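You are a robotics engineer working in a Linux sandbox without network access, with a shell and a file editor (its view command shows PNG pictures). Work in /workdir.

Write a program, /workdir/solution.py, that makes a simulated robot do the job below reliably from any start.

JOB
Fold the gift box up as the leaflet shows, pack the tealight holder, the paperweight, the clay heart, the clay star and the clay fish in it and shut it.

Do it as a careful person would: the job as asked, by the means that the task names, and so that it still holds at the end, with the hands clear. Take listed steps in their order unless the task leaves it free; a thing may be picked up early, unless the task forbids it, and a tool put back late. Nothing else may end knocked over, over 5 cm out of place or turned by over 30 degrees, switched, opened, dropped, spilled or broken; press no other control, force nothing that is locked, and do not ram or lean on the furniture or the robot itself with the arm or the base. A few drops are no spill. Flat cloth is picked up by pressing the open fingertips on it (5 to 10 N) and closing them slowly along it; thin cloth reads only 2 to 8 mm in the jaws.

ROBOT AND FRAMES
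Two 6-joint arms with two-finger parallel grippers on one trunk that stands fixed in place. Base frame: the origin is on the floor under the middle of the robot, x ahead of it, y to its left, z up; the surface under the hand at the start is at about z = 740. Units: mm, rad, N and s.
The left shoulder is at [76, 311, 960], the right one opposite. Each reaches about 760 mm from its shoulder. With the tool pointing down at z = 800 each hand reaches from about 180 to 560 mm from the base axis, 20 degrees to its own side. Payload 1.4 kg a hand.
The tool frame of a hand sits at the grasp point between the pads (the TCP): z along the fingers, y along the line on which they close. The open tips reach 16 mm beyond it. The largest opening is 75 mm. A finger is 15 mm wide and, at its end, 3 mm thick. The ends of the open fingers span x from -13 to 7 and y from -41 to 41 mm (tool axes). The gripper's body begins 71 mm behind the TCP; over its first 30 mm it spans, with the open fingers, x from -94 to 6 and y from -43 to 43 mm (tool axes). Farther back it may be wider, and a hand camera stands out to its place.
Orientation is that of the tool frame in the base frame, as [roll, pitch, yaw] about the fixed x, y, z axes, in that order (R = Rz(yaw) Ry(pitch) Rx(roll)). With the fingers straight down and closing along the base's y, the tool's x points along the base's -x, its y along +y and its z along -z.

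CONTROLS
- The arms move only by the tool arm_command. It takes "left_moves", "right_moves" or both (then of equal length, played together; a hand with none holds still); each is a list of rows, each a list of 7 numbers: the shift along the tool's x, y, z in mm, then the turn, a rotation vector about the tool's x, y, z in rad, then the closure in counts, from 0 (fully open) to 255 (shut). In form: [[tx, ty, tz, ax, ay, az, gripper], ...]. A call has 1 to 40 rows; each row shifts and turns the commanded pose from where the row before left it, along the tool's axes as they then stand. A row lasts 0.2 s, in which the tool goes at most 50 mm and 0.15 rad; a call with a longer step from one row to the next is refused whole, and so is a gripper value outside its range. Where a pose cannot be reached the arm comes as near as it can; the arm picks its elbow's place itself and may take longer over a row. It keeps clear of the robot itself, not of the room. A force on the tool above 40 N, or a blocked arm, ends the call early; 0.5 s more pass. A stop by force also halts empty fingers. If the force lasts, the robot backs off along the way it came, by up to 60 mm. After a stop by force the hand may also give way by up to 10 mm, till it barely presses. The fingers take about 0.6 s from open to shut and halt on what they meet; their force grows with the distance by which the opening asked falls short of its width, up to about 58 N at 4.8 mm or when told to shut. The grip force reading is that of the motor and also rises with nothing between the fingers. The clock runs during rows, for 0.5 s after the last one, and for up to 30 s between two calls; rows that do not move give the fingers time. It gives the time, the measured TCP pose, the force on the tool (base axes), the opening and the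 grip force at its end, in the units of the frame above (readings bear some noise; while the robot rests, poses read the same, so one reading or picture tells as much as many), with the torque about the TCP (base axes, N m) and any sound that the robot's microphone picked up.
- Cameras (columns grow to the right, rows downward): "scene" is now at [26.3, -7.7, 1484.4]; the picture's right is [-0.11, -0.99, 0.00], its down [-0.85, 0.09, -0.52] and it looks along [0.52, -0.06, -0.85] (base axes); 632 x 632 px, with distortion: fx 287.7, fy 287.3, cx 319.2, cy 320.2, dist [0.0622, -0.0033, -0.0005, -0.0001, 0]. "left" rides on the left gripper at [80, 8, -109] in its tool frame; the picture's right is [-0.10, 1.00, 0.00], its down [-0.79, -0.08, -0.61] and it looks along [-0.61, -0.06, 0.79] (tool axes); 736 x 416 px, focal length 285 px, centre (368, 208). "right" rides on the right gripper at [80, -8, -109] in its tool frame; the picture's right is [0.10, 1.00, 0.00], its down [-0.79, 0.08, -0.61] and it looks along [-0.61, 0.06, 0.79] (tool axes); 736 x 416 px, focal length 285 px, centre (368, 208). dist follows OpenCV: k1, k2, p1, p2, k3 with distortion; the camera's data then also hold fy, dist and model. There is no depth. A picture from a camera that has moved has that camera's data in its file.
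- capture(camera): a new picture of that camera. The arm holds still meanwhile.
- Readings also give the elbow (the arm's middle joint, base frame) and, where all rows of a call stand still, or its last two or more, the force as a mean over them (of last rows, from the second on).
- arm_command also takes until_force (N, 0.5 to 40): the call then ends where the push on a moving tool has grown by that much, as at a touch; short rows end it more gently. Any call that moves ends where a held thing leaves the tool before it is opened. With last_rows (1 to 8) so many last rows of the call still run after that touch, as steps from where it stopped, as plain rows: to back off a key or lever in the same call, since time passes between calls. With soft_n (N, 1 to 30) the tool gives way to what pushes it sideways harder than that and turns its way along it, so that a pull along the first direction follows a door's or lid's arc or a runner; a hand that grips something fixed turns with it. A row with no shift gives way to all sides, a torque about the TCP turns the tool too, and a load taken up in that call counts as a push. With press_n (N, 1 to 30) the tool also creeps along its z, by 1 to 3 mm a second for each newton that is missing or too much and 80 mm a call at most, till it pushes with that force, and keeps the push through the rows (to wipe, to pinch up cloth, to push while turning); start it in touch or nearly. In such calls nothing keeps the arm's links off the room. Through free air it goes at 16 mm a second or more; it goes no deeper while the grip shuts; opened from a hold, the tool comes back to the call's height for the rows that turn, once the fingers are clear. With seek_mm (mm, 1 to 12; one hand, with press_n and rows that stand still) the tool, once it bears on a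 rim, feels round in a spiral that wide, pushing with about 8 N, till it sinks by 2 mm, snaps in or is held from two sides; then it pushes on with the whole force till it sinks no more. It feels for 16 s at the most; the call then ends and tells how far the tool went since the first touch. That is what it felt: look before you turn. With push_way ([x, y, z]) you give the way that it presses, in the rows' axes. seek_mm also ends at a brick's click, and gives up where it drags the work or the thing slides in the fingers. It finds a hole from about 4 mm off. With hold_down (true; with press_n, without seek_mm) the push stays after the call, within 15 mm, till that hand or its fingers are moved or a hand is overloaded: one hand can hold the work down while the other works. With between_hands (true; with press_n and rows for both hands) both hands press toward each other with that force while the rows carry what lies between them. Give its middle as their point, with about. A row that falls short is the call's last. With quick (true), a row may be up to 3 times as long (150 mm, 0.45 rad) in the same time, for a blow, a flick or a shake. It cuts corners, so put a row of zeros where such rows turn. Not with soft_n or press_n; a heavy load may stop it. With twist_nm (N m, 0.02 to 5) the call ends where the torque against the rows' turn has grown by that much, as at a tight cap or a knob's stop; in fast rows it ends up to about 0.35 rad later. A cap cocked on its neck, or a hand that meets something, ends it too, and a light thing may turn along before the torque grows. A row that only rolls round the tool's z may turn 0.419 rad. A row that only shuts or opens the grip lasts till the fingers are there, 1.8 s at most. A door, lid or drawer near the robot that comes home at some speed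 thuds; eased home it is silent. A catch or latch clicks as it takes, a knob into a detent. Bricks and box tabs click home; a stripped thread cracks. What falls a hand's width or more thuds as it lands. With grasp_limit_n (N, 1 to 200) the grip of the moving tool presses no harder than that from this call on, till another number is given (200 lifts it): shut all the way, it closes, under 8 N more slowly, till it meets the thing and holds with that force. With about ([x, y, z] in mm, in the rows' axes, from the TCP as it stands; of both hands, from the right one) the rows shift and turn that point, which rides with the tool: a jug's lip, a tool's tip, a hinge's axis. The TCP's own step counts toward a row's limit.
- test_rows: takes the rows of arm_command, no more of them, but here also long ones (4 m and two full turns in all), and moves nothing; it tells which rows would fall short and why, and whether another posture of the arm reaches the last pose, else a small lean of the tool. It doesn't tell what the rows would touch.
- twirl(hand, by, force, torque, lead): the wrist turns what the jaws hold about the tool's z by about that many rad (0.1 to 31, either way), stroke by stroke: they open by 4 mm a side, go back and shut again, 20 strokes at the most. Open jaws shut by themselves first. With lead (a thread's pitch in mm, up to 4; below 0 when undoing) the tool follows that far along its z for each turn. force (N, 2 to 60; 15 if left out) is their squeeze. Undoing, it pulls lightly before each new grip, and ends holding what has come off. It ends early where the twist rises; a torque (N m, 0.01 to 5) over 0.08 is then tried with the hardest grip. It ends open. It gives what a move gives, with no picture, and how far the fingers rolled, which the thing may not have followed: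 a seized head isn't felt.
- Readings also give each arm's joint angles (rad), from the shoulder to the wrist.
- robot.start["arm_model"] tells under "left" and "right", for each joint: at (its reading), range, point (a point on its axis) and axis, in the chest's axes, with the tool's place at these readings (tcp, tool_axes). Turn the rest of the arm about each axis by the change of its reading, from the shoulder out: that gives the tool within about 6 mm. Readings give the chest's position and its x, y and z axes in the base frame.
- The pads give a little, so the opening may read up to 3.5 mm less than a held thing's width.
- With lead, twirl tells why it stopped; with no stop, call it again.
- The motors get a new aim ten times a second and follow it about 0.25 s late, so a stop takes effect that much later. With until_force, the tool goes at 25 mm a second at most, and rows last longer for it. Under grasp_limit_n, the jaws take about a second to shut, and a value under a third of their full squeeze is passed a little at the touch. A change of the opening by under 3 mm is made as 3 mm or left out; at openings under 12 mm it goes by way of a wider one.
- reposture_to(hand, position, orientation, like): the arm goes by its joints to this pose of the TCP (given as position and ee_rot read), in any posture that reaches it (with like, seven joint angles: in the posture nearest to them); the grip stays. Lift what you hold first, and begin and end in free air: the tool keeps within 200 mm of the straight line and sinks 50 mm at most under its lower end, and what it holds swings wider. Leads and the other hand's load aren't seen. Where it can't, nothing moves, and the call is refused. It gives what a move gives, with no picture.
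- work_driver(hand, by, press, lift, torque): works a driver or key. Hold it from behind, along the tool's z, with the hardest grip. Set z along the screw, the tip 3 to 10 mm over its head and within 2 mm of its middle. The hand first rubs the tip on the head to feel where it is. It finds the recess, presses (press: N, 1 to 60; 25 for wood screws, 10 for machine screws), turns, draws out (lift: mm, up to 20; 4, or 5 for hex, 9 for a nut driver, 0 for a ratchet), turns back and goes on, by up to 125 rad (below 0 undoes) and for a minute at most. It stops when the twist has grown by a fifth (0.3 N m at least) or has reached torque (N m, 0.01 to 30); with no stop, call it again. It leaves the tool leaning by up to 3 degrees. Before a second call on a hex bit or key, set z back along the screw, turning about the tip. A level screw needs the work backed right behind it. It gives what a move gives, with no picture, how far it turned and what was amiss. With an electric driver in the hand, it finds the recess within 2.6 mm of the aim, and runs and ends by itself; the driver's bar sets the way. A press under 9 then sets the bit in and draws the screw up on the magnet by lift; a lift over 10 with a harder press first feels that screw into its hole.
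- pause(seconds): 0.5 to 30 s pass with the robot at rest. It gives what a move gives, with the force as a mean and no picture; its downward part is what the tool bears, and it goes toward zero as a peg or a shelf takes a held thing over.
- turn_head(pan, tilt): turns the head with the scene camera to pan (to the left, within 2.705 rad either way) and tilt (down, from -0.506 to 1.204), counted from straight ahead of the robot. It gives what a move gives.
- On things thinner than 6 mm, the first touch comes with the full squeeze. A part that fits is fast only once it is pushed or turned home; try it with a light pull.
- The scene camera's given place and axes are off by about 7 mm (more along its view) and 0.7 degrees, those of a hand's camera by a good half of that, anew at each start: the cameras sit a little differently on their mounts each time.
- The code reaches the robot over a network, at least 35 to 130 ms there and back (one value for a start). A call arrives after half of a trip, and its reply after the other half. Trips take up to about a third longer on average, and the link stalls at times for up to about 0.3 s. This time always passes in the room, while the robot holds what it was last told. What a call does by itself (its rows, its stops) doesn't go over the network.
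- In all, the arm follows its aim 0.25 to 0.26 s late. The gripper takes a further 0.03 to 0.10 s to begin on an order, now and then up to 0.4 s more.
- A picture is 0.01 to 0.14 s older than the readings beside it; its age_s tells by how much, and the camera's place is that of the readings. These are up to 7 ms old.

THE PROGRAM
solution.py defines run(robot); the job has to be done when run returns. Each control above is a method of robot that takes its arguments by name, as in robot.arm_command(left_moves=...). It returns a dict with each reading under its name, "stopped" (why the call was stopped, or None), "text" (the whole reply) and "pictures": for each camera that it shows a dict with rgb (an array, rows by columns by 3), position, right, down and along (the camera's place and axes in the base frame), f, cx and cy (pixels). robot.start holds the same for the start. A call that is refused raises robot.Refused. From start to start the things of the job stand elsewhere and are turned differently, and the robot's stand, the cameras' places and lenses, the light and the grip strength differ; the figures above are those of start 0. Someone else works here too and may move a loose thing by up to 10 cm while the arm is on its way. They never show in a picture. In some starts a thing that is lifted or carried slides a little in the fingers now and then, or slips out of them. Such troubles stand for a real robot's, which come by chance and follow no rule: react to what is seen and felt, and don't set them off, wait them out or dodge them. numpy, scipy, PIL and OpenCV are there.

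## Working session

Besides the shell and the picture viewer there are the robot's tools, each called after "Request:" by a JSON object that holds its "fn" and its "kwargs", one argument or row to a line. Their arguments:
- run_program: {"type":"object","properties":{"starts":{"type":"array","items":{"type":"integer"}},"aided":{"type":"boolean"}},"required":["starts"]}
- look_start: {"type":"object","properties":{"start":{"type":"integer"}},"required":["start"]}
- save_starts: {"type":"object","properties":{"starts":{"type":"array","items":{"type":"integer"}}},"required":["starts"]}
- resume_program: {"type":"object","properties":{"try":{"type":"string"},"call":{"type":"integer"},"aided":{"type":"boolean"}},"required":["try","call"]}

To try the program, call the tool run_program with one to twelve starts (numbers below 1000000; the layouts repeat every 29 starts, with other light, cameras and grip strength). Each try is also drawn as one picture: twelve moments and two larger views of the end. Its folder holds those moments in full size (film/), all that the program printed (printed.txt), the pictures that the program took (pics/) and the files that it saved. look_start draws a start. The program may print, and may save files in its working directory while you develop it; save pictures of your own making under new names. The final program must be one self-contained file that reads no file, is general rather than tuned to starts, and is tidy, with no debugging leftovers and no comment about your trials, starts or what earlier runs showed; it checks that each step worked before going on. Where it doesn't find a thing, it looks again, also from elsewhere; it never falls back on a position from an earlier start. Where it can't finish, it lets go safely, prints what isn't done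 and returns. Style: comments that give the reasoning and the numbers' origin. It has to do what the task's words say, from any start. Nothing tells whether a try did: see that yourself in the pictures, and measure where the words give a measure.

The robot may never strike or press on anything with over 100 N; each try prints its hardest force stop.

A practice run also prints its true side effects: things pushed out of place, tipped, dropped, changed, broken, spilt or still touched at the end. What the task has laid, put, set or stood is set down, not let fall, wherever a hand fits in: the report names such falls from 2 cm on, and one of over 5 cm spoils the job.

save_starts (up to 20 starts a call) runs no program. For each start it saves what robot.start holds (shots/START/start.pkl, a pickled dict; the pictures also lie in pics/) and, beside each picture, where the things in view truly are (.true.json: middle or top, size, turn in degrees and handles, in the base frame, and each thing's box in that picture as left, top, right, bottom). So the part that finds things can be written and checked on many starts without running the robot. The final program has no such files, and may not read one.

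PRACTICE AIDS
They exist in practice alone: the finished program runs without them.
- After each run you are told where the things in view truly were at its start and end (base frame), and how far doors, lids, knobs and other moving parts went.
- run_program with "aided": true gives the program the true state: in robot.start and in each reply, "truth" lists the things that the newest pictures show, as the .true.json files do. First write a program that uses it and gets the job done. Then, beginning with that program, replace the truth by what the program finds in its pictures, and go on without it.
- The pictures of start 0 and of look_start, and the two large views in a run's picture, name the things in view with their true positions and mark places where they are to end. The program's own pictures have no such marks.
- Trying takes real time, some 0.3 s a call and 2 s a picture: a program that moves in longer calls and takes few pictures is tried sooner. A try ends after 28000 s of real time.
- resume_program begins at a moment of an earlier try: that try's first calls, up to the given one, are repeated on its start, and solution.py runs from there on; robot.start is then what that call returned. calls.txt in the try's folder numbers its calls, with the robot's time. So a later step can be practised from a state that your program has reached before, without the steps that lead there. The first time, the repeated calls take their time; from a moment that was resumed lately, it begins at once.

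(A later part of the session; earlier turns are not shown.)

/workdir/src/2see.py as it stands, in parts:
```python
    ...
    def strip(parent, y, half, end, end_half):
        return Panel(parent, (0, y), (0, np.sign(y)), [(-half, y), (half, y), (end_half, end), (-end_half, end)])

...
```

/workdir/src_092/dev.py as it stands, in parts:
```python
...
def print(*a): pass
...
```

```bash
cd /workdir; cat > tmp/j.py <<'E'
import glob,re,pickle,numpy as np
for f in sorted(glob.glob('runs/0[7-9]*/out.txt')):
    step=None; last=None; prev=''
    for l in open(f):
        m=re.match(r'== (\d+)',l)
        if m: step=int(m[1])
        m=re.match(r' look \d+ box \[ *(-?[\d.]+) +(-?[\d.]+) *\] (-?[\d.]+)',l)
        if m:
            p=np.array([float(x) for x in m.groups()])
            if last is not None and step>4 and np.hypot(*(p-last)[:2])>28: print(f[5:18],step,last,p,'|',prev[:40].strip())
            last=p
        prev=l
E
python3 tmp/j.py; sed -n '/== 15/,/== 16/p' runs/096_start428/out.txt | cut -c1-200; sed -n '/== 21/,$p' runs/096_start428/out.txt | cut -c1-200 | head -8
```

```text
070_start0/ou 9 [384.1  14.6  -2. ] [407.5 -19.7  -0.7] | slid l miss [-5.1  1.4 -1.3] x [ 1.3
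070_start14/o 6 [449.4  15.2  -1. ] [4.007e+02 1.280e+01 1.000e-01] | slid l miss [5.3 0.6 0.3] x [-4.4 -0
070_start15/o 9 [ 3.796e+02  1.270e+01 -2.000e-01] [407.6  10.7  -0.7] | slid l miss [-15.3  -0.6  -1.3] x [
070_start4/ou 5 [468.3 115.5  24.4] [567.5 214.3   1.4] | TROUBLE the box is no longer where it wa
070_start4/ou 5 [564.2 218.5   2.6] [468.8 115.4  24.4] | TROUBLE the box is no longer where it wa
070_start4/ou 5 [468.8 115.7  24.4] [565.4 217.3   2.3] | TROUBLE the box is no longer where it wa
072_start15/o 8 [369.9  10.5   0. ] [385.2  39.6  -0.8] | slid l miss [-5.2 -3.8 -1.3] x [0.8
072_start15/o 8 [385.2  39.6  -0.8] [411.5 202.3  23.7] | lead left 652 1.14
072_start19/o 6 [403.6  12.    0.7] [367.5  12.4   6.1] | TROUBLE stopped in row 1 (left hand): th
072_start19/o 8 [368.4  13.8   5.3] [399.3  41.6   0.9] | slid l miss [ 2.1 -0.4 -0.3] x [4.7
072_start4/ou 6 [435.1  13.7  -1. ] [ 3.76e+02  1.00e+01 -1.00e-01] | slid l miss [-1.7  2.6 -2.6] x [-7.1
072_start4/ou 6 [377.4  10.9   0.7] [342.8  11.5   6.9] | TROUBLE stopped in row 1 (left hand): th
072_start4/ou 7 [342.8  11.5   6.9] [382.7  40.9   0.4] | slid l miss [-12.1  -0.2  -2.1] x [2
072_start4/ou 8 [383.1  40.    0.4] [4.223e+02 4.320e+01 1.000e-01] | slid l miss [-9.3 -0.1 -2.1] x [3.5
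078_start14/o 6 [4.391e+02 1.510e+01 2.000e-01] [4.028e+02 1.240e+01 4.000e-01] | slid l miss [ 6.  -0.2  0.8] x [-4.
078_start22/o 20 [365.8  19.7   1.7] [372.5  67.8   6.3] | steer l miss [ 3.  -1.3  3. ] x [ 0.
078_start22/o 20 [372.5  67.8   6.3] [372.8 123.9  14.3] | steer l miss [ 0.  -4.6 -9.2] x [-0.
078_start22/o 20 [372.8 123.9  14.3] [366.4 175.   20.5] | steer l miss [ 2.4 -2.1  2.1] x [-0.
078_start22/o 20 [366.4 175.   20.5] [350.9 229.7  26.1] | steer l miss [-0.1 -4.  -8.2] x [ 0.
079_start18/o 20 [392.9  38.5  -1.3] [404.6  65.8   4.9] | steer l miss [ 6.3 -3.1  3.8] x [ 0.
079_start3/ou 20 [379.1  19.6   7.3] [373.2  68.1   6.4] | steer l miss [  2.4  -5.  -11. ] x [
079_start7/ou 20 [380.6  26.7  -0.6] [385.6  83.2   4.7] | steer l miss [-1.8 -8.5 -7.3] x [-0.
079_start7/ou 20 [385.6  83.2   4.7] [395.2 114.   11.7] | steer l miss [ 5.1 -8.3 -9. ] x [ 0.
080_start294/ 6 [458.7  12.9  -0.5] [ 4.0e+02  8.9e+00 -1.0e-01] | slid l miss [-1.7  1.7 -2. ] x [-7.
080_start294/ 10 [399.9  11.8   2.1] [ 4.046e+02 -2.190e+01  2.000e-01] | slid l miss [-5.9  3.1 -1.8] x [-0.1
080_start294/ 13 [404.4 -17.   -1.8] [453.5  35.7   1.3] | slid l miss [-11.9  -2.3  -2.4] x [0
080_start295/ 20 [386.8  14.9  -1.7] [386.2  53.1  -0.4] | home l miss [ 1.8 -2.8  2.5]  gap 75
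080_start300/ 20 [394.9  19.1   1.5] [393.1  62.    2.7] | home l miss [ 7.9 -6.7  2.3]  gap 74
080_start302/ 20 [393.5  12.4   0.4] [392.3  43.5   1.5] | home l miss [ 5.8 -6.4  3.1]  gap 74
080_start306/ 10 [381.4  16.3   1.8] [348.2  10.7   1.4] | lead right 89 [ -6.8  -1.7 -10.5] [ 6.
080_start306/ 20 [372.7   9.3   1.6] [422.2  10.2   4.2] | slid l miss [ 3.4 -4.3 -1.1] x [ 5.6
080_start312/ 20 [367.9  12.8   1.1] [366.6  63.7   4.5] | home l miss [ 4.2 -5.7 -8.9]  gap 74
080_start317/ 6 [436.3  13.9  -2. ] [401.4  11.7  -1.1] | slid l miss [-2.3  2.  -0.6] x [-5.6
080_start317/ 13 [400.6  10.5  -3. ] [4.302e+02 3.920e+01 1.000e-01] | slid l miss [-5.8 -4.1 -0.5] x [2.4
084_start333/ 13 [389.7  11.2  -0.4] [433.2  40.5   1.6] | slid l miss [-2.6 -3.9  0.9] x [3.5
085_start323/ 6 [448.4  12.8  -0.7] [4.073e+02 1.080e+01 2.000e-01] | plan left -75.2 -84.2 [-0.1 -0.5 -0.9]
085_start323/ 10 [402.1  11.2   1.5] [ 3.95e+02 -2.18e+01  2.00e-01] | look 618 box [402.1  11.2] 1.5 err [-0.
085_start323/ 13 [401.  -19.7  -4. ] [438.1  32.4   0.8] | plan left -33.3 -20.3 [ 0.1 -0.3 -0.9]
088_start348/ 5 [372.1  11.1  -1.8] [372.7 -18.8  -0.9] | look 433 box [372.1  11.1] -1.8 err [-0
088_start352/ 6 [449.8  12.5  -0.7] [ 4.053e+02  4.230e+01 -1.000e-01] | plan left -76.8 -85.9 [-0.1 -0.5 -0.9]
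088_start352/ 10 [405.7  43.5   0.5] [ 4.116e+02 -2.020e+01  1.000e-01] | look 757 box [405.7  43.5] 0.5 err [ 0.
088_start352/ 10 [ 4.116e+02 -2.020e+01  1.000e-01] [3.937e+02 7.900e+00 2.000e-01] | plan right 5.9 5.9 [-0.1  0.2 -1. ] (3
088_start352/ 13 [397.7   8.3  -4.9] [450.7  39.9   0.6] | plan left -48.1 13.9 [ 0.1 -0.5 -0.8]
088_start364/ 10 [376.1  15.3   0.8] [343.6  10.8   0.9] | plan right -16.0 -16.0 [-0.1  0.2 -1.
088_start368/ 21 [387.1  -1.3  -2.7] [ 469.9 -172.1  -17.7] | TROUBLE the flap does not go in
088_start368/ 21 [ 469.9 -172.1  -17.7] [475.8 -96.3 -13.4] | !! miss left 58.4 [0.7 1.3 0.4 1.5 1.7
088_start368/ 21 [475.8 -96.3 -13.4] [482.3 -22.9 -11.1] | !! miss left 49.3 [0.6 1.3 0.4 1.5 1.7
088_start368/ 21 [482.3 -22.9 -11.1] [485.4  17.3  -8.5] | !! miss left 42.3 [0.5 1.3 0.4 1.5 1.7
088_start375/ 6 [438.6  15.   -1.6] [404.1  12.2  -0.9] | plan left -63.0 -72.1 [-0.1 -0.5 -0.9]
088_start375/ 13 [401.1  10.7  -1.5] [4.334e+02 3.970e+01 2.000e-01] | plan left -21.6 13.4 [ 0.1 -0.5 -0.8]
== 15 pack the clay fish (call 380, 1064 s, real 1493, near 36)
  item clay fish left [647.  186.4 740. ] [ 0.4 -4.4  0. ] 1.58 41 12 [ 0.2 -0.7 -0.7] err [ 2.4 -7.1]
  held 34.0 16.6 [0.1 1.  0.5]
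    hover l miss [2.6 0.4 5.5]  gap 34.0 16.7    
   misfit 0.262
 look 1097 box [302.7 -20.3] 0.6 err [0.1 0.2] -0.4 fit 0.000 no: fish
  lead left 50 [0. 0. 0.] [ 1.2 -0.1 -0.4]
  down 33.6 [ 2.  -1.8  1.4]
 look 1120 box [302.7 -20.3] 0.6 err [0.2 0.2] -0.4 fit 0.000 
== 16 pack the tealight holder (call 398, 1120 s, real 1570, near 375)
== 21 shut the box (call 469, 1310 s, real 1825, near 999)
  plan right -11.4 -11.4 [ 0.4  0.5 -0.8]
 look 1338 box [327.3  -0.4] 1.0 err [0.7 0.1] -1.0 fit 0.000 
  plan right 13.3 13.3 [ 0.4  0.5 -0.8]
    pushed r miss [-0.3 -4.2 -6.2]  gap 0.0 9.2  lid=17.4 err [-1.3 -2.9] -2.0  
 look 1397 box [328.1   2.6] 2.6 err [0.6 0.1] -0.4 fit 0.000 back=38(40.2) lid=6(4.8) flap=55(54.3) 
    pushed r miss [-1.6 -3.4 -3.4]  gap 0.0 9.0  lid=49.5 back=90.5 err [0.6 0.1] -0.4  
    met l miss [-0.7  1.7  1.2]  gap 52.0 0.1  flap=65.2 lid=58.2 err [0.6 0.1] -0.4  r 28 in -0.2Traceback (most recent call last):
  File "/workdir/tmp/j.py", line 10, in <module>
    if last is not None and step>4 and np.hypot(*(p-last)[:2])>28: print(f[5:18],step,last,p,'|',prev[:40].strip())
                            ^^^^^^
TypeError: '>' not supported between instances of 'NoneType' and 'int'
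```

```bash
cd /workdir; ls; cat src/mk.sh; wc -l src/*.py
```

```text
dev
pics
runs
shots
solution.py
src
src_088
src_092
start0
tmp
#!/bin/bash
# mk.sh [UPTO [RUN INDEX]]  dev build (EXP=file appends an experiment);   mk.sh final  -> clean solution.py
cd /workdir/src
if [ "$1" = final ]; then cat [1-7]*.py | grep -v '# DEV' > ../solution.py; exit; fi
{ cat [1-6]*.py dev.py; echo "UPTO = ${1:-None}"; [ -n "$2" ] && echo "FROM = ('$2', $3)" || echo "FROM = None"; [ -n "$EXP" ] && cat ../$EXP; } > ../solution.py
exit 0
   378 src/1core.py
   513 src/2see.py
   295 src/3station.py
   285 src/4pack.py
   507 src/5fold.py
   214 src/6lid.py
    13 src/7main.py
    70 src/dev.py
  2275 total
```

```bash
cd /workdir; cat src/5fold.py
```

```text
# ------------------------------------------------------------------ the folds

# A crease that has given takes about this moment (N mm) to fold on, and springs back to
# six tenths of the angle at which it was held. So a wall that is to stand goes to 150 degrees.
MOMENT = 190.0
HOLD = 21.0          # N on the card; with the joints' friction, much more would read as an overload
MIDWAY = 10.0        # the y at which both hands reach their ears
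FRONT = np.array([0, 1.0, 0])
LID = -LID_END - TOP_Y


def hold_for(name):
    """Where (best first) and with what force the other hand holds the card while a panel is pushed inward:
    in line with that push, lest the box spin, and a little against it."""
    out = PANELS[name].out
    if "wing" in name:
        along = (-250, -265, -280) if name == "near wing" else (-195, -170)
        spots = [(-out[0] * x, y) for y in along for x in (15, 35, 50)]
    elif "side" in name:
        spots = [(-out[0] * x, y) for y in (-25, -55) for x in (25, 45, 65)]
    else:
        spots = [(x, -160 if name == "flap" else -45) for x in (0, -30, 30)]
    return spots, HOLD * (.28 * out - UP)


def landing(aim):
    """Aims that touch down before they press; a hand that arrives with its full push would strike."""
    return [aim._replace(push=aim.push * newtons / norm(aim.push[:3])) for newtons in (0, 0, .7, 1.5, 3)] + [aim]


class Folder(Packer):
    def press_plan(self, arm, spots, force, beside, poses=(), folds={}):
        """A Plan to press the card down at one of the spots (best first) with the shut fingers,
        in the stance that keeps farthest from the other hand's Aims `beside`;
        also once the box has slid to `poses` or has those `folds`."""
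        things, best = np.vstack([self.obstacles(), self.card_balls(folds)]), Plan(-99, -99, arm, None)
        others, commands = (self.swept(self.other(arm), beside, commanded) for commanded in (False, True))
        for (rank, spot), facing, (lean_x, lean_y) in product(enumerate(spots), (180, 150, 210, 120, 240), (
                (0, 10), (0, 25), (0, 35), (-18, 20), (18, 20), (-15, 33), (-30, 10))):
            aim = self.put(stance(facing, lean_x, lean_y * arm.side), np.r_[spot, CARD], force=force)
            joints = arm.solve(aim.pose)[0]
            aim = arm.lasting(aim, joints)
            aims = [aim] + [self.slid(aim, pose) for pose in poses]
            wound, balls = arm.wound(joints, aim.push), arm.balls(joints, 0)
            # A wrist that is wound up far makes the fingertip wander, and takes from the push.
            dislike = 25 * np.abs(wound - joints)[3:].sum() + 30 * (1 - norm(aim.push[:3]) / norm(force)) + rank
            # The robot keeps its own arms apart by their commands, which lead the hands.
            margin = min(30, apart(balls, others), apart(arm.balls(joints, 0, aim.push), commands) - 8,
                         3 * apart(balls, things), 3 * (balls[:, 2] - balls[:, 3] - TABLE + 10).min(),
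                         *(3 * self.table.inside(carry(a.pose, TIP)) - 20 for a in aims))
            if margin - dislike > best.score:
                margin = min(margin, 2 * self.margin(arm, aims))
                best = max(best, Plan(margin, margin - dislike, arm, aim), key=lambda plan: plan.score)
        return best

    def slid(self, aim, pose):
        motion = pose @ inv(self.box)
        return Aim(motion @ aim.pose, aim.opening, (aim.push.reshape(2, 3) @ motion[:3, :3].T).ravel())

    def press(self, arm, aim):
        self.move(arm, landing(aim), 9)

    def slide(self, goal):
        """Slides the blank to a pose. The fingertips grip the card only a little better than the table does,
        so they turn it only when they press far apart: on its very ends, as long as those lie flat."""
        self.clear_table(goal)
        start, holds = self.box, {}
        for arm, end, flat, folded in ((self.right, "flap", -320, -235), (self.left, "top", 168, 30)):
            y = folded if self.bend_of(end) + self.angles[PANELS[end].parent] > 6 else flat
            margin, _, _, holds[arm] = self.press_plan(arm, [(x, y) for x in (0, -30, 30, 60)],
                                                       -12 * UP, list(holds.values()), [goal])
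            if margin < 2:
                raise Trouble(f"the {arm.name} hand has no room to slide the box")
        self.travel_together({arm: raised(aim, 10) for arm, aim in holds.items()})
        self.check_box()
        self.play({arm: self.track(arm, landing(aim), 9) for arm, aim in holds.items()})
        ways = {arm: self.slid(aim, goal).pose[:3, 3] - aim.pose[:3, 3] for arm, aim in holds.items()}
        # The table's friction takes about 5 N of each hand.
        pulls = {arm: way * min(1 / 3, 5 / (norm(way) + 1e-9)) for arm, way in ways.items()}
        shares = np.linspace(0, 1, int(max(map(norm, ways.values())) / 7) + 3)
        tracks = {arm: [pushing(self.slid(aim, between(start, goal, share)), pulls[arm]) for share in shares]
                  for arm, aim in holds.items()}
        self.play({arm: track + [arm.lasting(track[-1])] for arm, track in tracks.items()})
        holds, self.box = {arm: self.slid(aim, goal) for arm, aim in holds.items()}, goal
        for _ in range(3):
            pulls = {arm: arm.make_up(pulls[arm], aim, 8, np.diag([1, 1, 0])) for arm, aim in holds.items()}
            self.play({arm: self.track(arm, pushing(aim, pulls[arm]), 5) for arm, aim in holds.items()})
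        self.play({arm: self.track(arm, Aim(arm.pose, 0, aim.push), 9) for arm, aim in holds.items()})
        for arm in holds:
            self.let_go(arm)

    def choose(self, planner, spots=(), force=-HOLD * UP, folds={}):
        """The planner's best Plan, and the Plan by which the other hand presses on one of the spots meanwhile."""
        plans = [max(planner(), key=lambda plan: plan.score - 100 * (plan.margin < 3))]
        if spots and plans[0].margin >= 3:
            _, _, arm, parts = plans[0]
            plans.append(self.press_plan(self.other(arm), spots, force, sum(parts, []), folds=folds))
        return min(plan.margin for plan in plans), plans

    def place_for(self, places, *task):
        """The first of the places (x, y) at which a task has 11 mm to spare, or else the best; and its margin."""
        here, options = self.box, [(-99, 0, self.box)]
        for x, y in places:
            self.box = on_table(x, y, 0)
            if self.table.inside([x, y]) > 45 \
                    and self.table.off_leaflet(as_balls(carry(self.box, rims(self.angles)), 0)) > 3:
                options.append((self.choose(*task)[0], -len(options), self.box))
                if options[-1][0] >= 11:
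                    break
        self.box = here
        return max(options)[::-2]

    def centre(self):
        """Slides the blank square and midway between the arms. It lies as near as its near side allows,
        because its far side is at the end of their reach."""
        goal = self.place_for([(x, MIDWAY) for x in range(367, 500, 5)], lambda: self.pinch_plans("near side"))[0]
        for _ in range(3):
            if np.abs(carry(inv(goal) @ self.box, OUTLINE) - OUTLINE).max() < 10:
                return
            self.attempt(lambda: self.slide(goal))

    def begin(self, *task):
        """Brings the working hand to the start of a task, and has the other hand hold the card down.
        Where the hands have little room, the box is first slid to a better place."""
        for slides in range(4):
            self.clear_table()
            margin, (plan, *holds) = self.choose(*task)
            log("  plan", plan.arm.name, round(plan.margin, 1), round(plan.score, 1), plan.parts[0][0].pose[:3, 2], *[(round(h.margin), h.parts and carry(inv(self.box) @ h.parts.pose, TIP)) for h in holds])  # DEV
            if margin >= (7 if slides < 2 else 3) or slides == 3:
                break
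            goal, better = self.place_for([(self.box[0, 3] + way * dx, MIDWAY + dy) for dy in (0, -35, 35)
                                           for dx in (0, 12, 24, 36, 50, 65, 80) for way in (-1, 1)][1:], *task)
            if better < max(3, margin + 3):
                break
            self.attempt(lambda: self.slide(goal))
        if margin < 3:
            raise Trouble("the hands have no room for the next fold")
        self.travel_together({plan.arm: plan.parts[0][0], **{hold.arm: raised(hold.parts, 10) for hold in holds}})
        self.check_box()
        for hold in holds:
            self.press(hold.arm, hold.parts)
            note(self, "hold", hold.arm, hold.parts, hold.arm.force)  # DEV
        return plan.arm, self.other(plan.arm), plan.parts

    # A flat panel offers nothing to get under. One fingertip slides along the table up to its edge, the other
    # comes down inside its crease, and the hand nips and tips over that one. This leaves the edge some mm up.

    def pinch_plans(self, name, bias=0):
        """The hand first tips toward the nipping finger, by more than the 3 degrees that the card's thickness makes.
        `bias` adds to the tilts, for a hand that is truly a little askew."""
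        hinge, out = PANELS[name].hinge * [1, 1, 0], PANELS[name].out
        spindle, inset, dip = np.cross(out, UP), 11, -7
        # The wall top and the inner wall are pinched together; they share the bend, so they tip farther.
        length, top = (INNER_EDGE - TOP_Y, 30) if name == "top" else (length_of(name), 20)
        # The jaws close only so far that a standing finger that slides stays at the crease.
        nip, shut = length + inset, length - 1
        if "side" in name:
            arm = self.left
            stances = [(along, stance(90, 0, lean), (abs(lean - 10) + along / 4) / 4)
                       for lean, along in ((10, 20), (0, 45), (10, 45), (20, 65), (30, 65), (-15, 45), (-25, 45))]
        elif name == "near wing":
            arm, stances = self.left, [(along, stance(90, 0, lean), (lean - 20 + along / 3) / 4)
                                       for lean in (20, 26, 32) for along in (0, 25)]
        elif name == "far wing":
            arm, stances = self.right, [(0, stance(270, 0, lean), abs(lean + 10) / 4) for lean in (-10, 0, -20, 15)]
        else:
            arm = self.left if name == "top" else self.right
            stances = [(-20 * (name == "top"), stance(180, lean), abs(lean) / 4) for lean in (0, -12, 12)]
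        # At the far side, a wrist that is tipped inward spares the stretched arm some mm.
        for (along, axes, dislike), spared in product(stances, (0, 1.5) if name == "far side" else (0,)):
            anchor = hinge + along * np.abs(spindle) - inset * out + CARD * UP

            def aim(tilt, press, push, opening=nip, off=0):
                """The arm pushes inward, as the standing finger alone would not hold against the nip."""
                tipped = turn(np.radians(tilt + bias + spared) * spindle) @ axes
                if tilt < -3:
                    return self.put(tipped, anchor + (nip + off) * out - CARD * UP, nip, out, -press * UP - push * out)
                return self.put(tipped, anchor, nip, -out, -press * UP - push * out)._replace(opening=opening)

            meet = [aim(dip, press, push, off=9) for press, push in ((0, 0), (2, 0))] \
                + [aim(dip, press, push) for press, push in ((2, 3), (2, 8), (9, 3))]
            stand = [aim(dip, 8, 5.5), aim(dip, 7, 8), aim(-2.9, 7, 9),
                     aim(-2, 10, 9.5), aim(-1.5, 13, 10), aim(-1, 16, 10)]
            tip = [aim(tilt, 16, 10, shut) for tilt in [-1, -.5, 0, 1, *np.linspace(2.5, top, 11)] + [top] * 13]
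            leave = [aim(top, 15, 6, OPEN), aim(top, 13, 2, OPEN), aim(top, 10, 0, OPEN),
                     aim(.7 * top, 6, 0, OPEN), aim(top / 2, 3, 0, OPEN)]
            plan = self.rate(arm, [[raised(meet[0], 14)] + meet, stand + tip, leave], dislike + 4 * spared)
            # The standing finger needs the table under it.
            yield plan._replace(margin=min(plan.margin, self.table.inside(carry(self.box, anchor)) - 5))

    def pinch(self, name, bias):
        arm, holder, (meet, nip, leave) = self.begin(lambda: self.pinch_plans(name, bias), *hold_for(name))
        self.move(arm, meet[1:], 5)
        note(self, "met", arm, meet[-1], tilt=True)  # DEV
        # The crease sets while it is held. A call may end on this push only where the arm is stiff enough.
        if np.allclose(arm.lasting(nip[-1]).push, nip[-1].push):
            self.play({arm: nip[:-9]}, grasp_limit_n=9)
            self.wait(6 if name == "top" else 3)
            note(self, "waited", arm, nip[-1], tilt=True)  # DEV
            nip = []
        self.play({arm: nip + leave}, grasp_limit_n=9)
        self.let_go(arm)
        self.let_go(holder)

    def arc_plans(self, name, angle):
        """A finger's flat inner face gets under the raised edge and folds the panel over.
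        The finger must not overhang the panel, or it would press the edge down."""
        panel, length = PANELS[name], length_of(name)
        # A low edge over the table's rim reads too high, and a finger that starts low finds a higher one as well.
        out, rest = panel.out, self.angles[name] if self.angles[name] > 45 else np.clip(self.angles[name], 8, 13)
        # A side takes more at the end, where its ears meet the walls.
        forces = [6, 5, 4.3, 4.3, 6, 7] if "side" in name else [5.5, 4.5, 3.8, 3.9, 4, 4]
        if "side" in name:
            arm, hinge = self.left, panel.hinge + [0, 20, 0]
            stances = [(stance(90, outward * out[0], lean), abs(outward - 4) / 3 + abs(lean - 22) / 3)
                       for outward in (4, 0, 10) for lean in (22, 12, 30)]
        elif "wing" in name:
            arm, hinge = self.left if name == "near wing" else self.right, panel.hinge + [0, 15, 0]
            stances = [(stance(180 - 90 * arm.side, outward * out[0], lean * arm.side),
                        (15 - outward) / 4 + abs(lean - 26) / 3)
                       for outward in (15, 9, 4) for lean in (29, 22, 12)]
        else:
            arm, hinge = self.right, panel.hinge
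            stances = [(stance(180, lean_x, -5), abs(lean_x) / 3) for lean_x in (0, -15, 12)]
        for axes, dislike in stances:
            def aim(x, z, opening, push=(0, 0, 0)):
                return self.put(axes, hinge + x * out + z * UP, opening, out, push)

            lift, fold, radius = [aim(length + 7, 25, OPEN), aim(length + 7, 0, OPEN)], [], length - 13
            bite = min(length * np.sin(np.radians(rest)), 11)
            lift.append(aim(length * np.cos(np.radians(rest)), 0, OPEN, -3 * out))
            for a in np.radians(np.arange(rest, 42, 5)):
                lift.append(aim(length * np.cos(a), length * np.sin(a) - bite, OPEN, -7 * out))
            for a in np.arange(angle, max(44, rest), -3)[::-1]:
                c, s = np.cos(np.radians(a)), np.sin(np.radians(a))
                force = np.interp(a, [50, 75, 90, 130, 140, 150], forces) * np.clip((a - rest) / 35, .2, 1)
< truncated lines 239-246 >
...ft, fold, leave], dislike)

    def follow(self, arm, holder, aims, out):
        """Pushes a panel through close-set Aims. The aim keeps a little ahead of where the fingertip has got to,
        and the push grows or eases by how it keeps up. An aim far ahead would draw it down toward the crease."""
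        def tip(pose, opening):
            return carry(pose, tip_of(pose[:3, :3], out, opening))

        across, held = np.outer(out, out) + np.outer(UP, UP), carry(holder.pose, TIP)
        tips, at, gain, aside, stuck = np.array([tip(aim.pose, aim.opening) for aim in aims]), 0, 1.0, np.zeros(3), 0
        while at < len(aims) - 2 and stuck < 6:
            ahead = min(at + 4, len(aims) - 1)
            # The holding finger tells how far the box has slid.
            slid = (carry(holder.pose, TIP) - held) @ out * out
            aim = Aim(frame(origin=slid) @ aims[ahead].pose, aims[ahead].opening, gain * aims[at + 1].push)
            self.move(arm, pushing(aim, aside), 8)
            misses = (tips + slid - tip(arm.pose, arm.gap)) @ across
            now = norm(misses, axis=1).argmin()
            log(f"    follow {len(aims) - 1 - now} gain {gain:.2f} miss {misses[now] @ self.box[:3, :3]} slid {slid @ out:.1f}", changes(self))  # DEV
            gain = np.clip(gain + .05 * (ahead - now - 1), .6, 1.5)
            aside = np.clip(aside + .12 * misses[now], -2.5, 2.5)
            at, stuck = max(at, now), 0 if now > at else stuck + 1

    def arc(self, name, angle, dwell):
        arm, holder, (lift, fold, leave) = self.begin(lambda: self.arc_plans(name, angle), *hold_for(name))
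        self.move(arm, lift[1:], 10)
        self.follow(arm, holder, fold, self.box[:3, :3] @ PANELS[name].out)
        self.wait(dwell)
        note(self, "dwelt", arm, fold[-1])  # DEV
        self.move(arm, leave, 14)
        self.let_go(holder)

    def bend_of(self, name):
        return self.angles[name] + self.angles["inner"] * (name == "top")

    def lift_edge(self, name):
        """Pinches a panel until its edge is up. A flat one reads up to 3 degrees, and a finger needs 6;
        more under the wall top and the near wing, where it has to lean."""
        guesses = [dict.fromkeys(("top", "inner") if name == "top" else (name,), angle)
                   for angle in (0, 4, 8, 16, 26, 40)]
        if self.bend_of(name) > 17:
            return
        for attempt, bias in enumerate((0, -1.5, 1.5, -3, 0, -1.5, 1.5)):
            self.attempt(lambda: self.pinch(name, bias), guesses)
            if self.bend_of(name) > {"top": 8, "near wing": max(12 - attempt, 8)}.get(name, 6):
                return
        raise Trouble(f"the edge of the {name} does not come up")

    def achieve(self, goal, done, action, guesses, edge=None):
        """Repeats an action until the picture shows its goal."""
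        for attempt in range(5):
            if edge:
                self.lift_edge(edge)
            self.attempt(lambda: action(attempt), guesses)
            if done(attempt):
                return
        raise Trouble(f"could not {goal}")

    def fold_up(self, name, angle, enough):
        """Folds a side, a wing or the flap. A crease sets further the longer it is held."""
        self.achieve(f"fold the {name} up", lambda attempt: self.angles[name] > enough - 2 * attempt,
                     lambda attempt: self.arc(name, angle, (14 if "side" in name else 5) + 4 * attempt),
                     [{name: a} for a in range(0, 111, 5)], name)

    def ear_plans(self, arm, ear, angle):
        """The jaws take an ear flat and the hand rolls about its crease."""
        panel, rest, start = PANELS[ear], self.angles[PANELS[ear].parent], self.angles[ear]
        upright = panel_pose(ear, {ear: 0, panel.parent: 90})[:3, :3]
        for facing, lean in ((0, 22), (0, 10), (180, 0), (180, -15)):
            grip = stance(90 * panel.out[1] + facing, 0, lean * panel.out[1])

            def aim(a, opening, side=85, twist=None):
                turned = panel_pose(ear, {ear: a if twist is None else twist, panel.parent: 85})
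                axes = turned[:3, :3] @ upright.T @ grip
                tip = carry(panel_pose(ear, {ear: a, panel.parent: side}),
                            panel.hinge + 38 * panel.out + 2 * PANELS[panel.parent].out)
                return Aim(self.box @ frame(axes, tip - axes @ TIP), opening)

            # Coming in already turned ahead saves the wrist some of its roll.
            for ahead in (0, 15, 30):
                astride = aim(start, 50, rest, start + ahead)
                take = [raised(astride, 45), astride,
                        aim(start, 25, (rest + 85) / 2, start + ahead), aim(start + ahead, 0)]
                roll = [aim(a, 0) for a in np.linspace(start + ahead, angle, 13)]
                leave = [aim(a, 0) for a in np.linspace(angle, 90, 4)] \
                    + [aim(88, 30), aim(88, 30, rest), raised(aim(88, 30, rest), 45)]
                yield self.rate(arm, [take, roll, leave], .15 * ahead)

    def fold_ear(self, ear):
        """An ear that stays out would stand edge-on against its wall as that rises."""
        front = "front" in ear

        def action(attempt):
            arm, holder, (take, roll, leave) = self.begin(
                lambda: self.ear_plans(self.left if front else self.right, ear, 148 + 4 * attempt if front else 162),
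                [(0, -200), (0, -160)] if front else [(0, 112), (0, 70)])
            self.move(arm, take[1:] + take[-1:] * 4, 12, grasp_limit_n=30)
            self.move(arm, roll, 10)
            self.wait(5 + 3 * attempt)
            note(self, "dwelt", arm, roll[-1])  # DEV
            self.move(arm, leave, 12)
            self.let_go(holder)

        side = PANELS[ear].parent
        self.achieve(f"fold the {ear} in",
                     lambda attempt: self.angles[ear] > (68 if front else 76) - 2 * attempt, action,
                     [{ear: a, side: self.angles[side]} for a in range(-15, 111, 5)])

    # The double front wall: its top crease is folded over while the wall still lies flat, the wall is
    # hoisted by the inner wall that then stands, and one hand rolls both in until the tabs click.

    @staticmethod
    def inner_wall(angle, reach):
        return underside("inner", reach, -5, top=angle - min(angle / 2, 8), inner=min(angle / 2, 8))

    def prise_plans(self):
        """Of two creases so close together, one takes all the bend. A push along the card favours the inner one,
        so a slanting finger gets under the edge and lifts it squarely."""
        length, finger = length_of("inner"), about("x", -45)[:, 2]
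        for lean_x in (0, -12, 12):
            def aim(place, push=(0, 0, 0)):
                return self.put(stance(180, 0, 45) @ about("y", lean_x), place, 28, FRONT, push)

            foot, lift = np.array([-5, INNER_EDGE, 2]), []
            # A slanting finger that is pressed on the table jams, so it is pressed only under a low edge.
            down = np.interp(self.bend_of("top"), [9, 14], [-2.5, -.5]) * UP
            under = [aim(foot + 10 * FRONT + 25 * UP), aim(foot + 8 * FRONT), aim(foot + 8 * FRONT, down),
                     aim(foot - 10 * FRONT, down - 2 * FRONT), aim(foot - 12 * FRONT, -2 * FRONT)]
            for angle in (22, 30, 38, 46, 56, 66, 76):
                # The edge rides on the finger's face until the card is as steep as that.
                point, onward, inward = self.inner_wall(angle, length)
                lift.append(aim(point - 16 * (finger if angle < 45 else onward),
                                MOMENT / 45 * min(1, (angle - 10) / 20) * inward))
            leave = [aim(self.inner_wall(angle, length - 16)[0]) for angle in (76, 55, 35)]
            yield self.rate(self.left, [under, lift, leave + [Aim(leave[-1].pose @ frame(origin=[0, 0, -35]), 28)]],
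                            abs(lean_x) / 3)

    def prise_top(self):
        arm, holder, (under, lift, leave) = self.begin(self.prise_plans, [(x, 108) for x in (-15, -5, -25)])
        self.move(arm, under[1:], 3)
        note(self, "under", arm, under[-1])  # DEV
        self.steer(arm, lift, 3, self.box[:3, 0])
        self.wait(3)
        self.move(arm, leave, 14)
        self.let_go(holder)

    def crease_plans(self):
        length, rest = length_of("inner"), self.bend_of("top")
        for lean_x in (0, -15, 12):
            def aim(place, push=(0, 0, 0)):
                return self.put(stance(180, lean_x, 28), place + TIP_THICK * FRONT, force=push)

            fold, finger = [], about("x", -19)[:, 2]      # the finger's face is 9 degrees steeper than the hand
            for angle in np.linspace(min(rest, 50), 155, 9):
                point, onward, inward = self.inner_wall(angle, length)
                # While the card overhangs, a level push leaves the front wall lying.
                way = inward if angle > 90 else unit(inward - FRONT)
                fold.append(aim(point - 15 * (finger if angle < 71 else onward),
                                MOMENT / (length - 15 * (angle > 71)) * np.clip((angle - rest) / 35, 0, 1) * way))
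            behind = Aim(frame(origin=12 * self.box[:3, 1]) @ fold[0].pose, 0)
            leave = [aim(self.inner_wall(a, length - 15)[0]) for a in np.linspace(155, 70, 4)] \
                + [aim(self.inner_wall(70, length + 25)[0] + 5 * FRONT)]
            yield self.rate(self.left, [[raised(behind, 30), behind], fold, leave], abs(lean_x) / 3)

    def crease_top(self):
        arm, holder, (behind, fold, leave) = self.begin(self.crease_plans, *hold_for("top"))
        self.move(arm, behind[1], 12)
        self.steer(arm, fold, 3.5, self.box[:3, 0])
        self.wait(4)
        note(self, "dwelt", arm, fold[-1])  # DEV
        self.move(arm, leave, 14)
        self.let_go(holder)

    def hoist_plans(self):
        for lean_x in (0, -15, 12):
            def aim(front, slope, opening, push=0):
                pose = panel_pose("inner", {"front": front, "top": slope - front - 10, "inner": 10})
                axes = about("x", slope - 90) @ stance(180, lean_x)
                tip = carry(pose, [-6, INNER_EDGE - 24, CARD / 2])
                inward = self.box[:3, :3] @ underside("front", 0, front=front)[2]
                return Aim(self.box @ frame(axes, tip - axes @ TIP), opening, np.r_[push * inward, 0, 0, 0])

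            take = [raised(aim(0, 90, 60), 40), aim(0, 90, 60), aim(0, 90, 30)] + [aim(0, 90, 0)] * 4
            hoist = [aim(a, 90 + .6 * a, 0, 3.5) for a in np.linspace(8, 46, 5)]
            drop = [aim(25, 115, 0), aim(25, 115, 40), aim(25, 115, 40), raised(aim(25, 115, 40), 40)]
            yield self.rate(self.left, [take, hoist, drop], abs(lean_x) / 3)

    def hoist_front(self):
        arm, holder, (take, hoist, drop) = self.begin(self.hoist_plans, *hold_for("top"))
        self.move(arm, take[1:], 12, grasp_limit_n=30)
        self.move(arm, hoist, 8)
        self.wait(5)
        note(self, "dwelt", arm, hoist[-1])  # DEV
        self.move(arm, drop, 12)
        self.let_go(holder)

    def roll_plans(self):
        def aim(y, z, lean, opening, push=(0, 0, 0), press=0):
            """The outer fingertip at (y, z) pushes the wall; the inner one presses the inner wall down."""
            axes = stance(180, 0, lean)
            aim = self.put(axes, np.array([-6, y, z]), opening, FRONT, push)
            return aim._replace(push=aim.push + self.put(axes, 0, opening, -FRONT, -press * UP).push)

        rise = []
        for angle in (30, 45, 62, 76, 88):
            # The wall's edge first rides on the finger's face; from 62 degrees on the fingertip pushes.
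            reach = 51 if angle < 62 else 35
            point, _, inward = underside("front", reach, front=angle)
            point = point - (angle < 62) * 16 * about("x", -28)[:, 2]
            rise.append(aim(point[1], point[2], 28, OPEN, np.interp(angle, [30, 55], [60, 170]) / reach * inward))
        # The jaws close over the inner wall's end, come upright and go down; low down they snap the tabs home.
        roll = [aim(88, z, lean, opening, -push * FRONT, press) for z, lean, opening, push, press in (
            (36, 40, OPEN, 4, 0), (36, 40, 48, 4, 0), (36, 30, 48, 3.5, 1), (36, 21, 48, 2, 4), (36, 11, 44, 1, 5.5),
            (32, 2, 42, 1.5, 5), (25, 0, 38, 1, 7), (16, 0, 33, 1, 7), (6, 0, 33, 1, 6), (6, 0, 33, 2, 2))]
        snap = [aim(88, 7, 0, max(gap, 10), -2 * FRONT)._replace(opening=gap)
                for gap in (28, 24, 20, 16, 12, 8, 0, 0) for _ in range(3)]
        leave = [raised(Aim(snap[-1].pose, opening), height) for opening, height in ((35, 30), (60, 80))]
        if self.angles["front"] > 76:
            yield self.rate(self.left, [[raised(roll[4], 45), roll[4]], [], roll[5:], snap, leave])
        else:
            yield self.rate(self.left, [[aim(165, 70, 28, OPEN), aim(148, 7, 28, OPEN)], rise, roll, snap, leave])

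    def roll_front(self):
        arm, holder, (under, rise, roll, snap, leave) = self.begin(self.roll_plans, *hold_for("top"))
        self.move(arm, under[1:], 14)
        self.steer(arm, rise, 2.5, self.box[:3, 0])
        self.steer(arm, roll, 4, self.box[:3, 0], 5)
        self.clicked = False
        for press in (2, 4, 6):
            self.move(arm, snap, 5, grasp_limit_n=200)
            note(self, "snap", arm, snap[-1])  # DEV
            # A hard grip holds the tabs up over their slots. In a light one they sink in, helped by the pads.
            self.move(arm, [pushing(snap[-1], -press * UP)] * 6, 5, grasp_limit_n=6)
            self.wait(2)
            note(self, "sunk", arm, snap[-1])  # DEV
            self.move(arm, [Aim(snap[-1].pose, 30)] * 8, 12, grasp_limit_n=200)
            note(self, "opened", arm, snap[-1])  # DEV
            if self.clicked:
                break
        self.move(arm, leave, 12)
        self.let_go(holder)

    def fold_front(self):
        def latched():
            """Tabs that stand beside their slots look the same; only their click tells."""
            return self.clicked and self.angles["front"] > 76 and self.bend_of("top") > 135

        loose = [{"front": front, "top": top, "inner": inner}
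                 for front in (0, 12, 24, 36, 50, 62) for top in (0, 20, 35, 50, 65, 80, 95)
                 for inner in (10, 45)[:1 + (top > 60)]] + [{"front": 89.5, "top": 88, "inner": 91}]
        for _ in range(10):
            bent = self.bend_of("top")
            if bent < 28:
                self.lift_edge("top")
            self.attempt(self.prise_top if bent < 28 else self.crease_top if bent < 70
                         else self.hoist_front if self.angles["front"] < 13 else self.roll_front, loose)
            if latched():
                # The tabs square the box up.
                self.angles.update({name: 89.6 for name in PANELS if "side" in name or "front" in name},
                                   top=88, inner=91)
                return
        raise Trouble("the front wall's tabs do not click home")
```

```bash
cd /workdir; ls runs | tail -8; ls runs/096* | head -30; for d in runs/09[56]*/; do :; done; cat dev/s
```

```text
096_start452
096_start453
096_start455
096_start456
096_start458
096_start461
096_start462
096_start463
runs/096_start428:
calls.txt
film
film.png
log.pkl
out.txt
pics
printed.txt
solution.py
state_0.pkl
state_1.pkl
state_10.pkl
state_11.pkl
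state_12.pkl
state_13.pkl
state_14.pkl
state_15.pkl
state_16.pkl
state_17.pkl
state_18.pkl
state_19.pkl
state_2.pkl
state_20.pkl
state_21.pkl
state_22.pkl
state_3.pkl
state_4.pkl
state_5.pkl
state_6.pkl
state_7.pkl
#!/usr/bin/env python
"""s RUN: one summary per start"""
import sys, glob, re
for d in sorted(glob.glob(f'/workdir/runs/{sys.argv[1]}*'), key=lambda d: int(d.split('start')[1])):
    try: L = open(d + '/out.txt').read().split('\n')
    except OSError: print(d, 'no log'); continue
    out, step, looks, times = [], None, {}, ''
    for l in L:
        m = re.match(r'== (\d+) .*call (\d+), (\d+) s, real (\d+), near (-?\d+)', l)
        if m:
            if int(m[5]) < 0: out.append(f'{step}:near{m[5]}')
            step = int(m[1]); looks[step] = 0; times = f'{m[3]}s/{m[4]}r'
        elif l.startswith(' look'):
            looks[step] += 1
            e = re.search(r'err \[ *(-?[\d.]+) +(-?[\d.]+) *\] (-?[\d.]+)', l)
            if e and (max(abs(float(e[1])), abs(float(e[2]))) > 3 or abs(float(e[3])) > 2.5): out.append(f'{step}:err{e[1]},{e[2]},{e[3]}')
        elif l.startswith('TROUBLE'): out.append(f'{step}:T[{l[8:48]}]')
        elif '!! miss' in l: out.append(f'{step}:miss')
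        elif 'thud' in l: out.append(f'{step}:thud')
        elif 'left the tool' in l: out.append(f'{step}:left')
        elif l.startswith('== '): out.append(l[3:130])
    o = []
    for x in out:
        if o and o[-1][0] == x: o[-1][1] += 1
        else: o.append([x, 1])
    usual = {3: 1, 4: 1, 5: 2, 6: 2, 11: 5, 12: 2, 13: 2, 14: 2, 20: 2}
    print(d.split('_')[-1], times, 'looks', ' '.join(f'{k}:{v}' for k, v in looks.items() if k > 2 and v != usual.get(k, 1)), '|', ' '.join(x + (f'x{n}' if n > 1 else '') for x, n in o[:14] + o[14:][-1:]))
```

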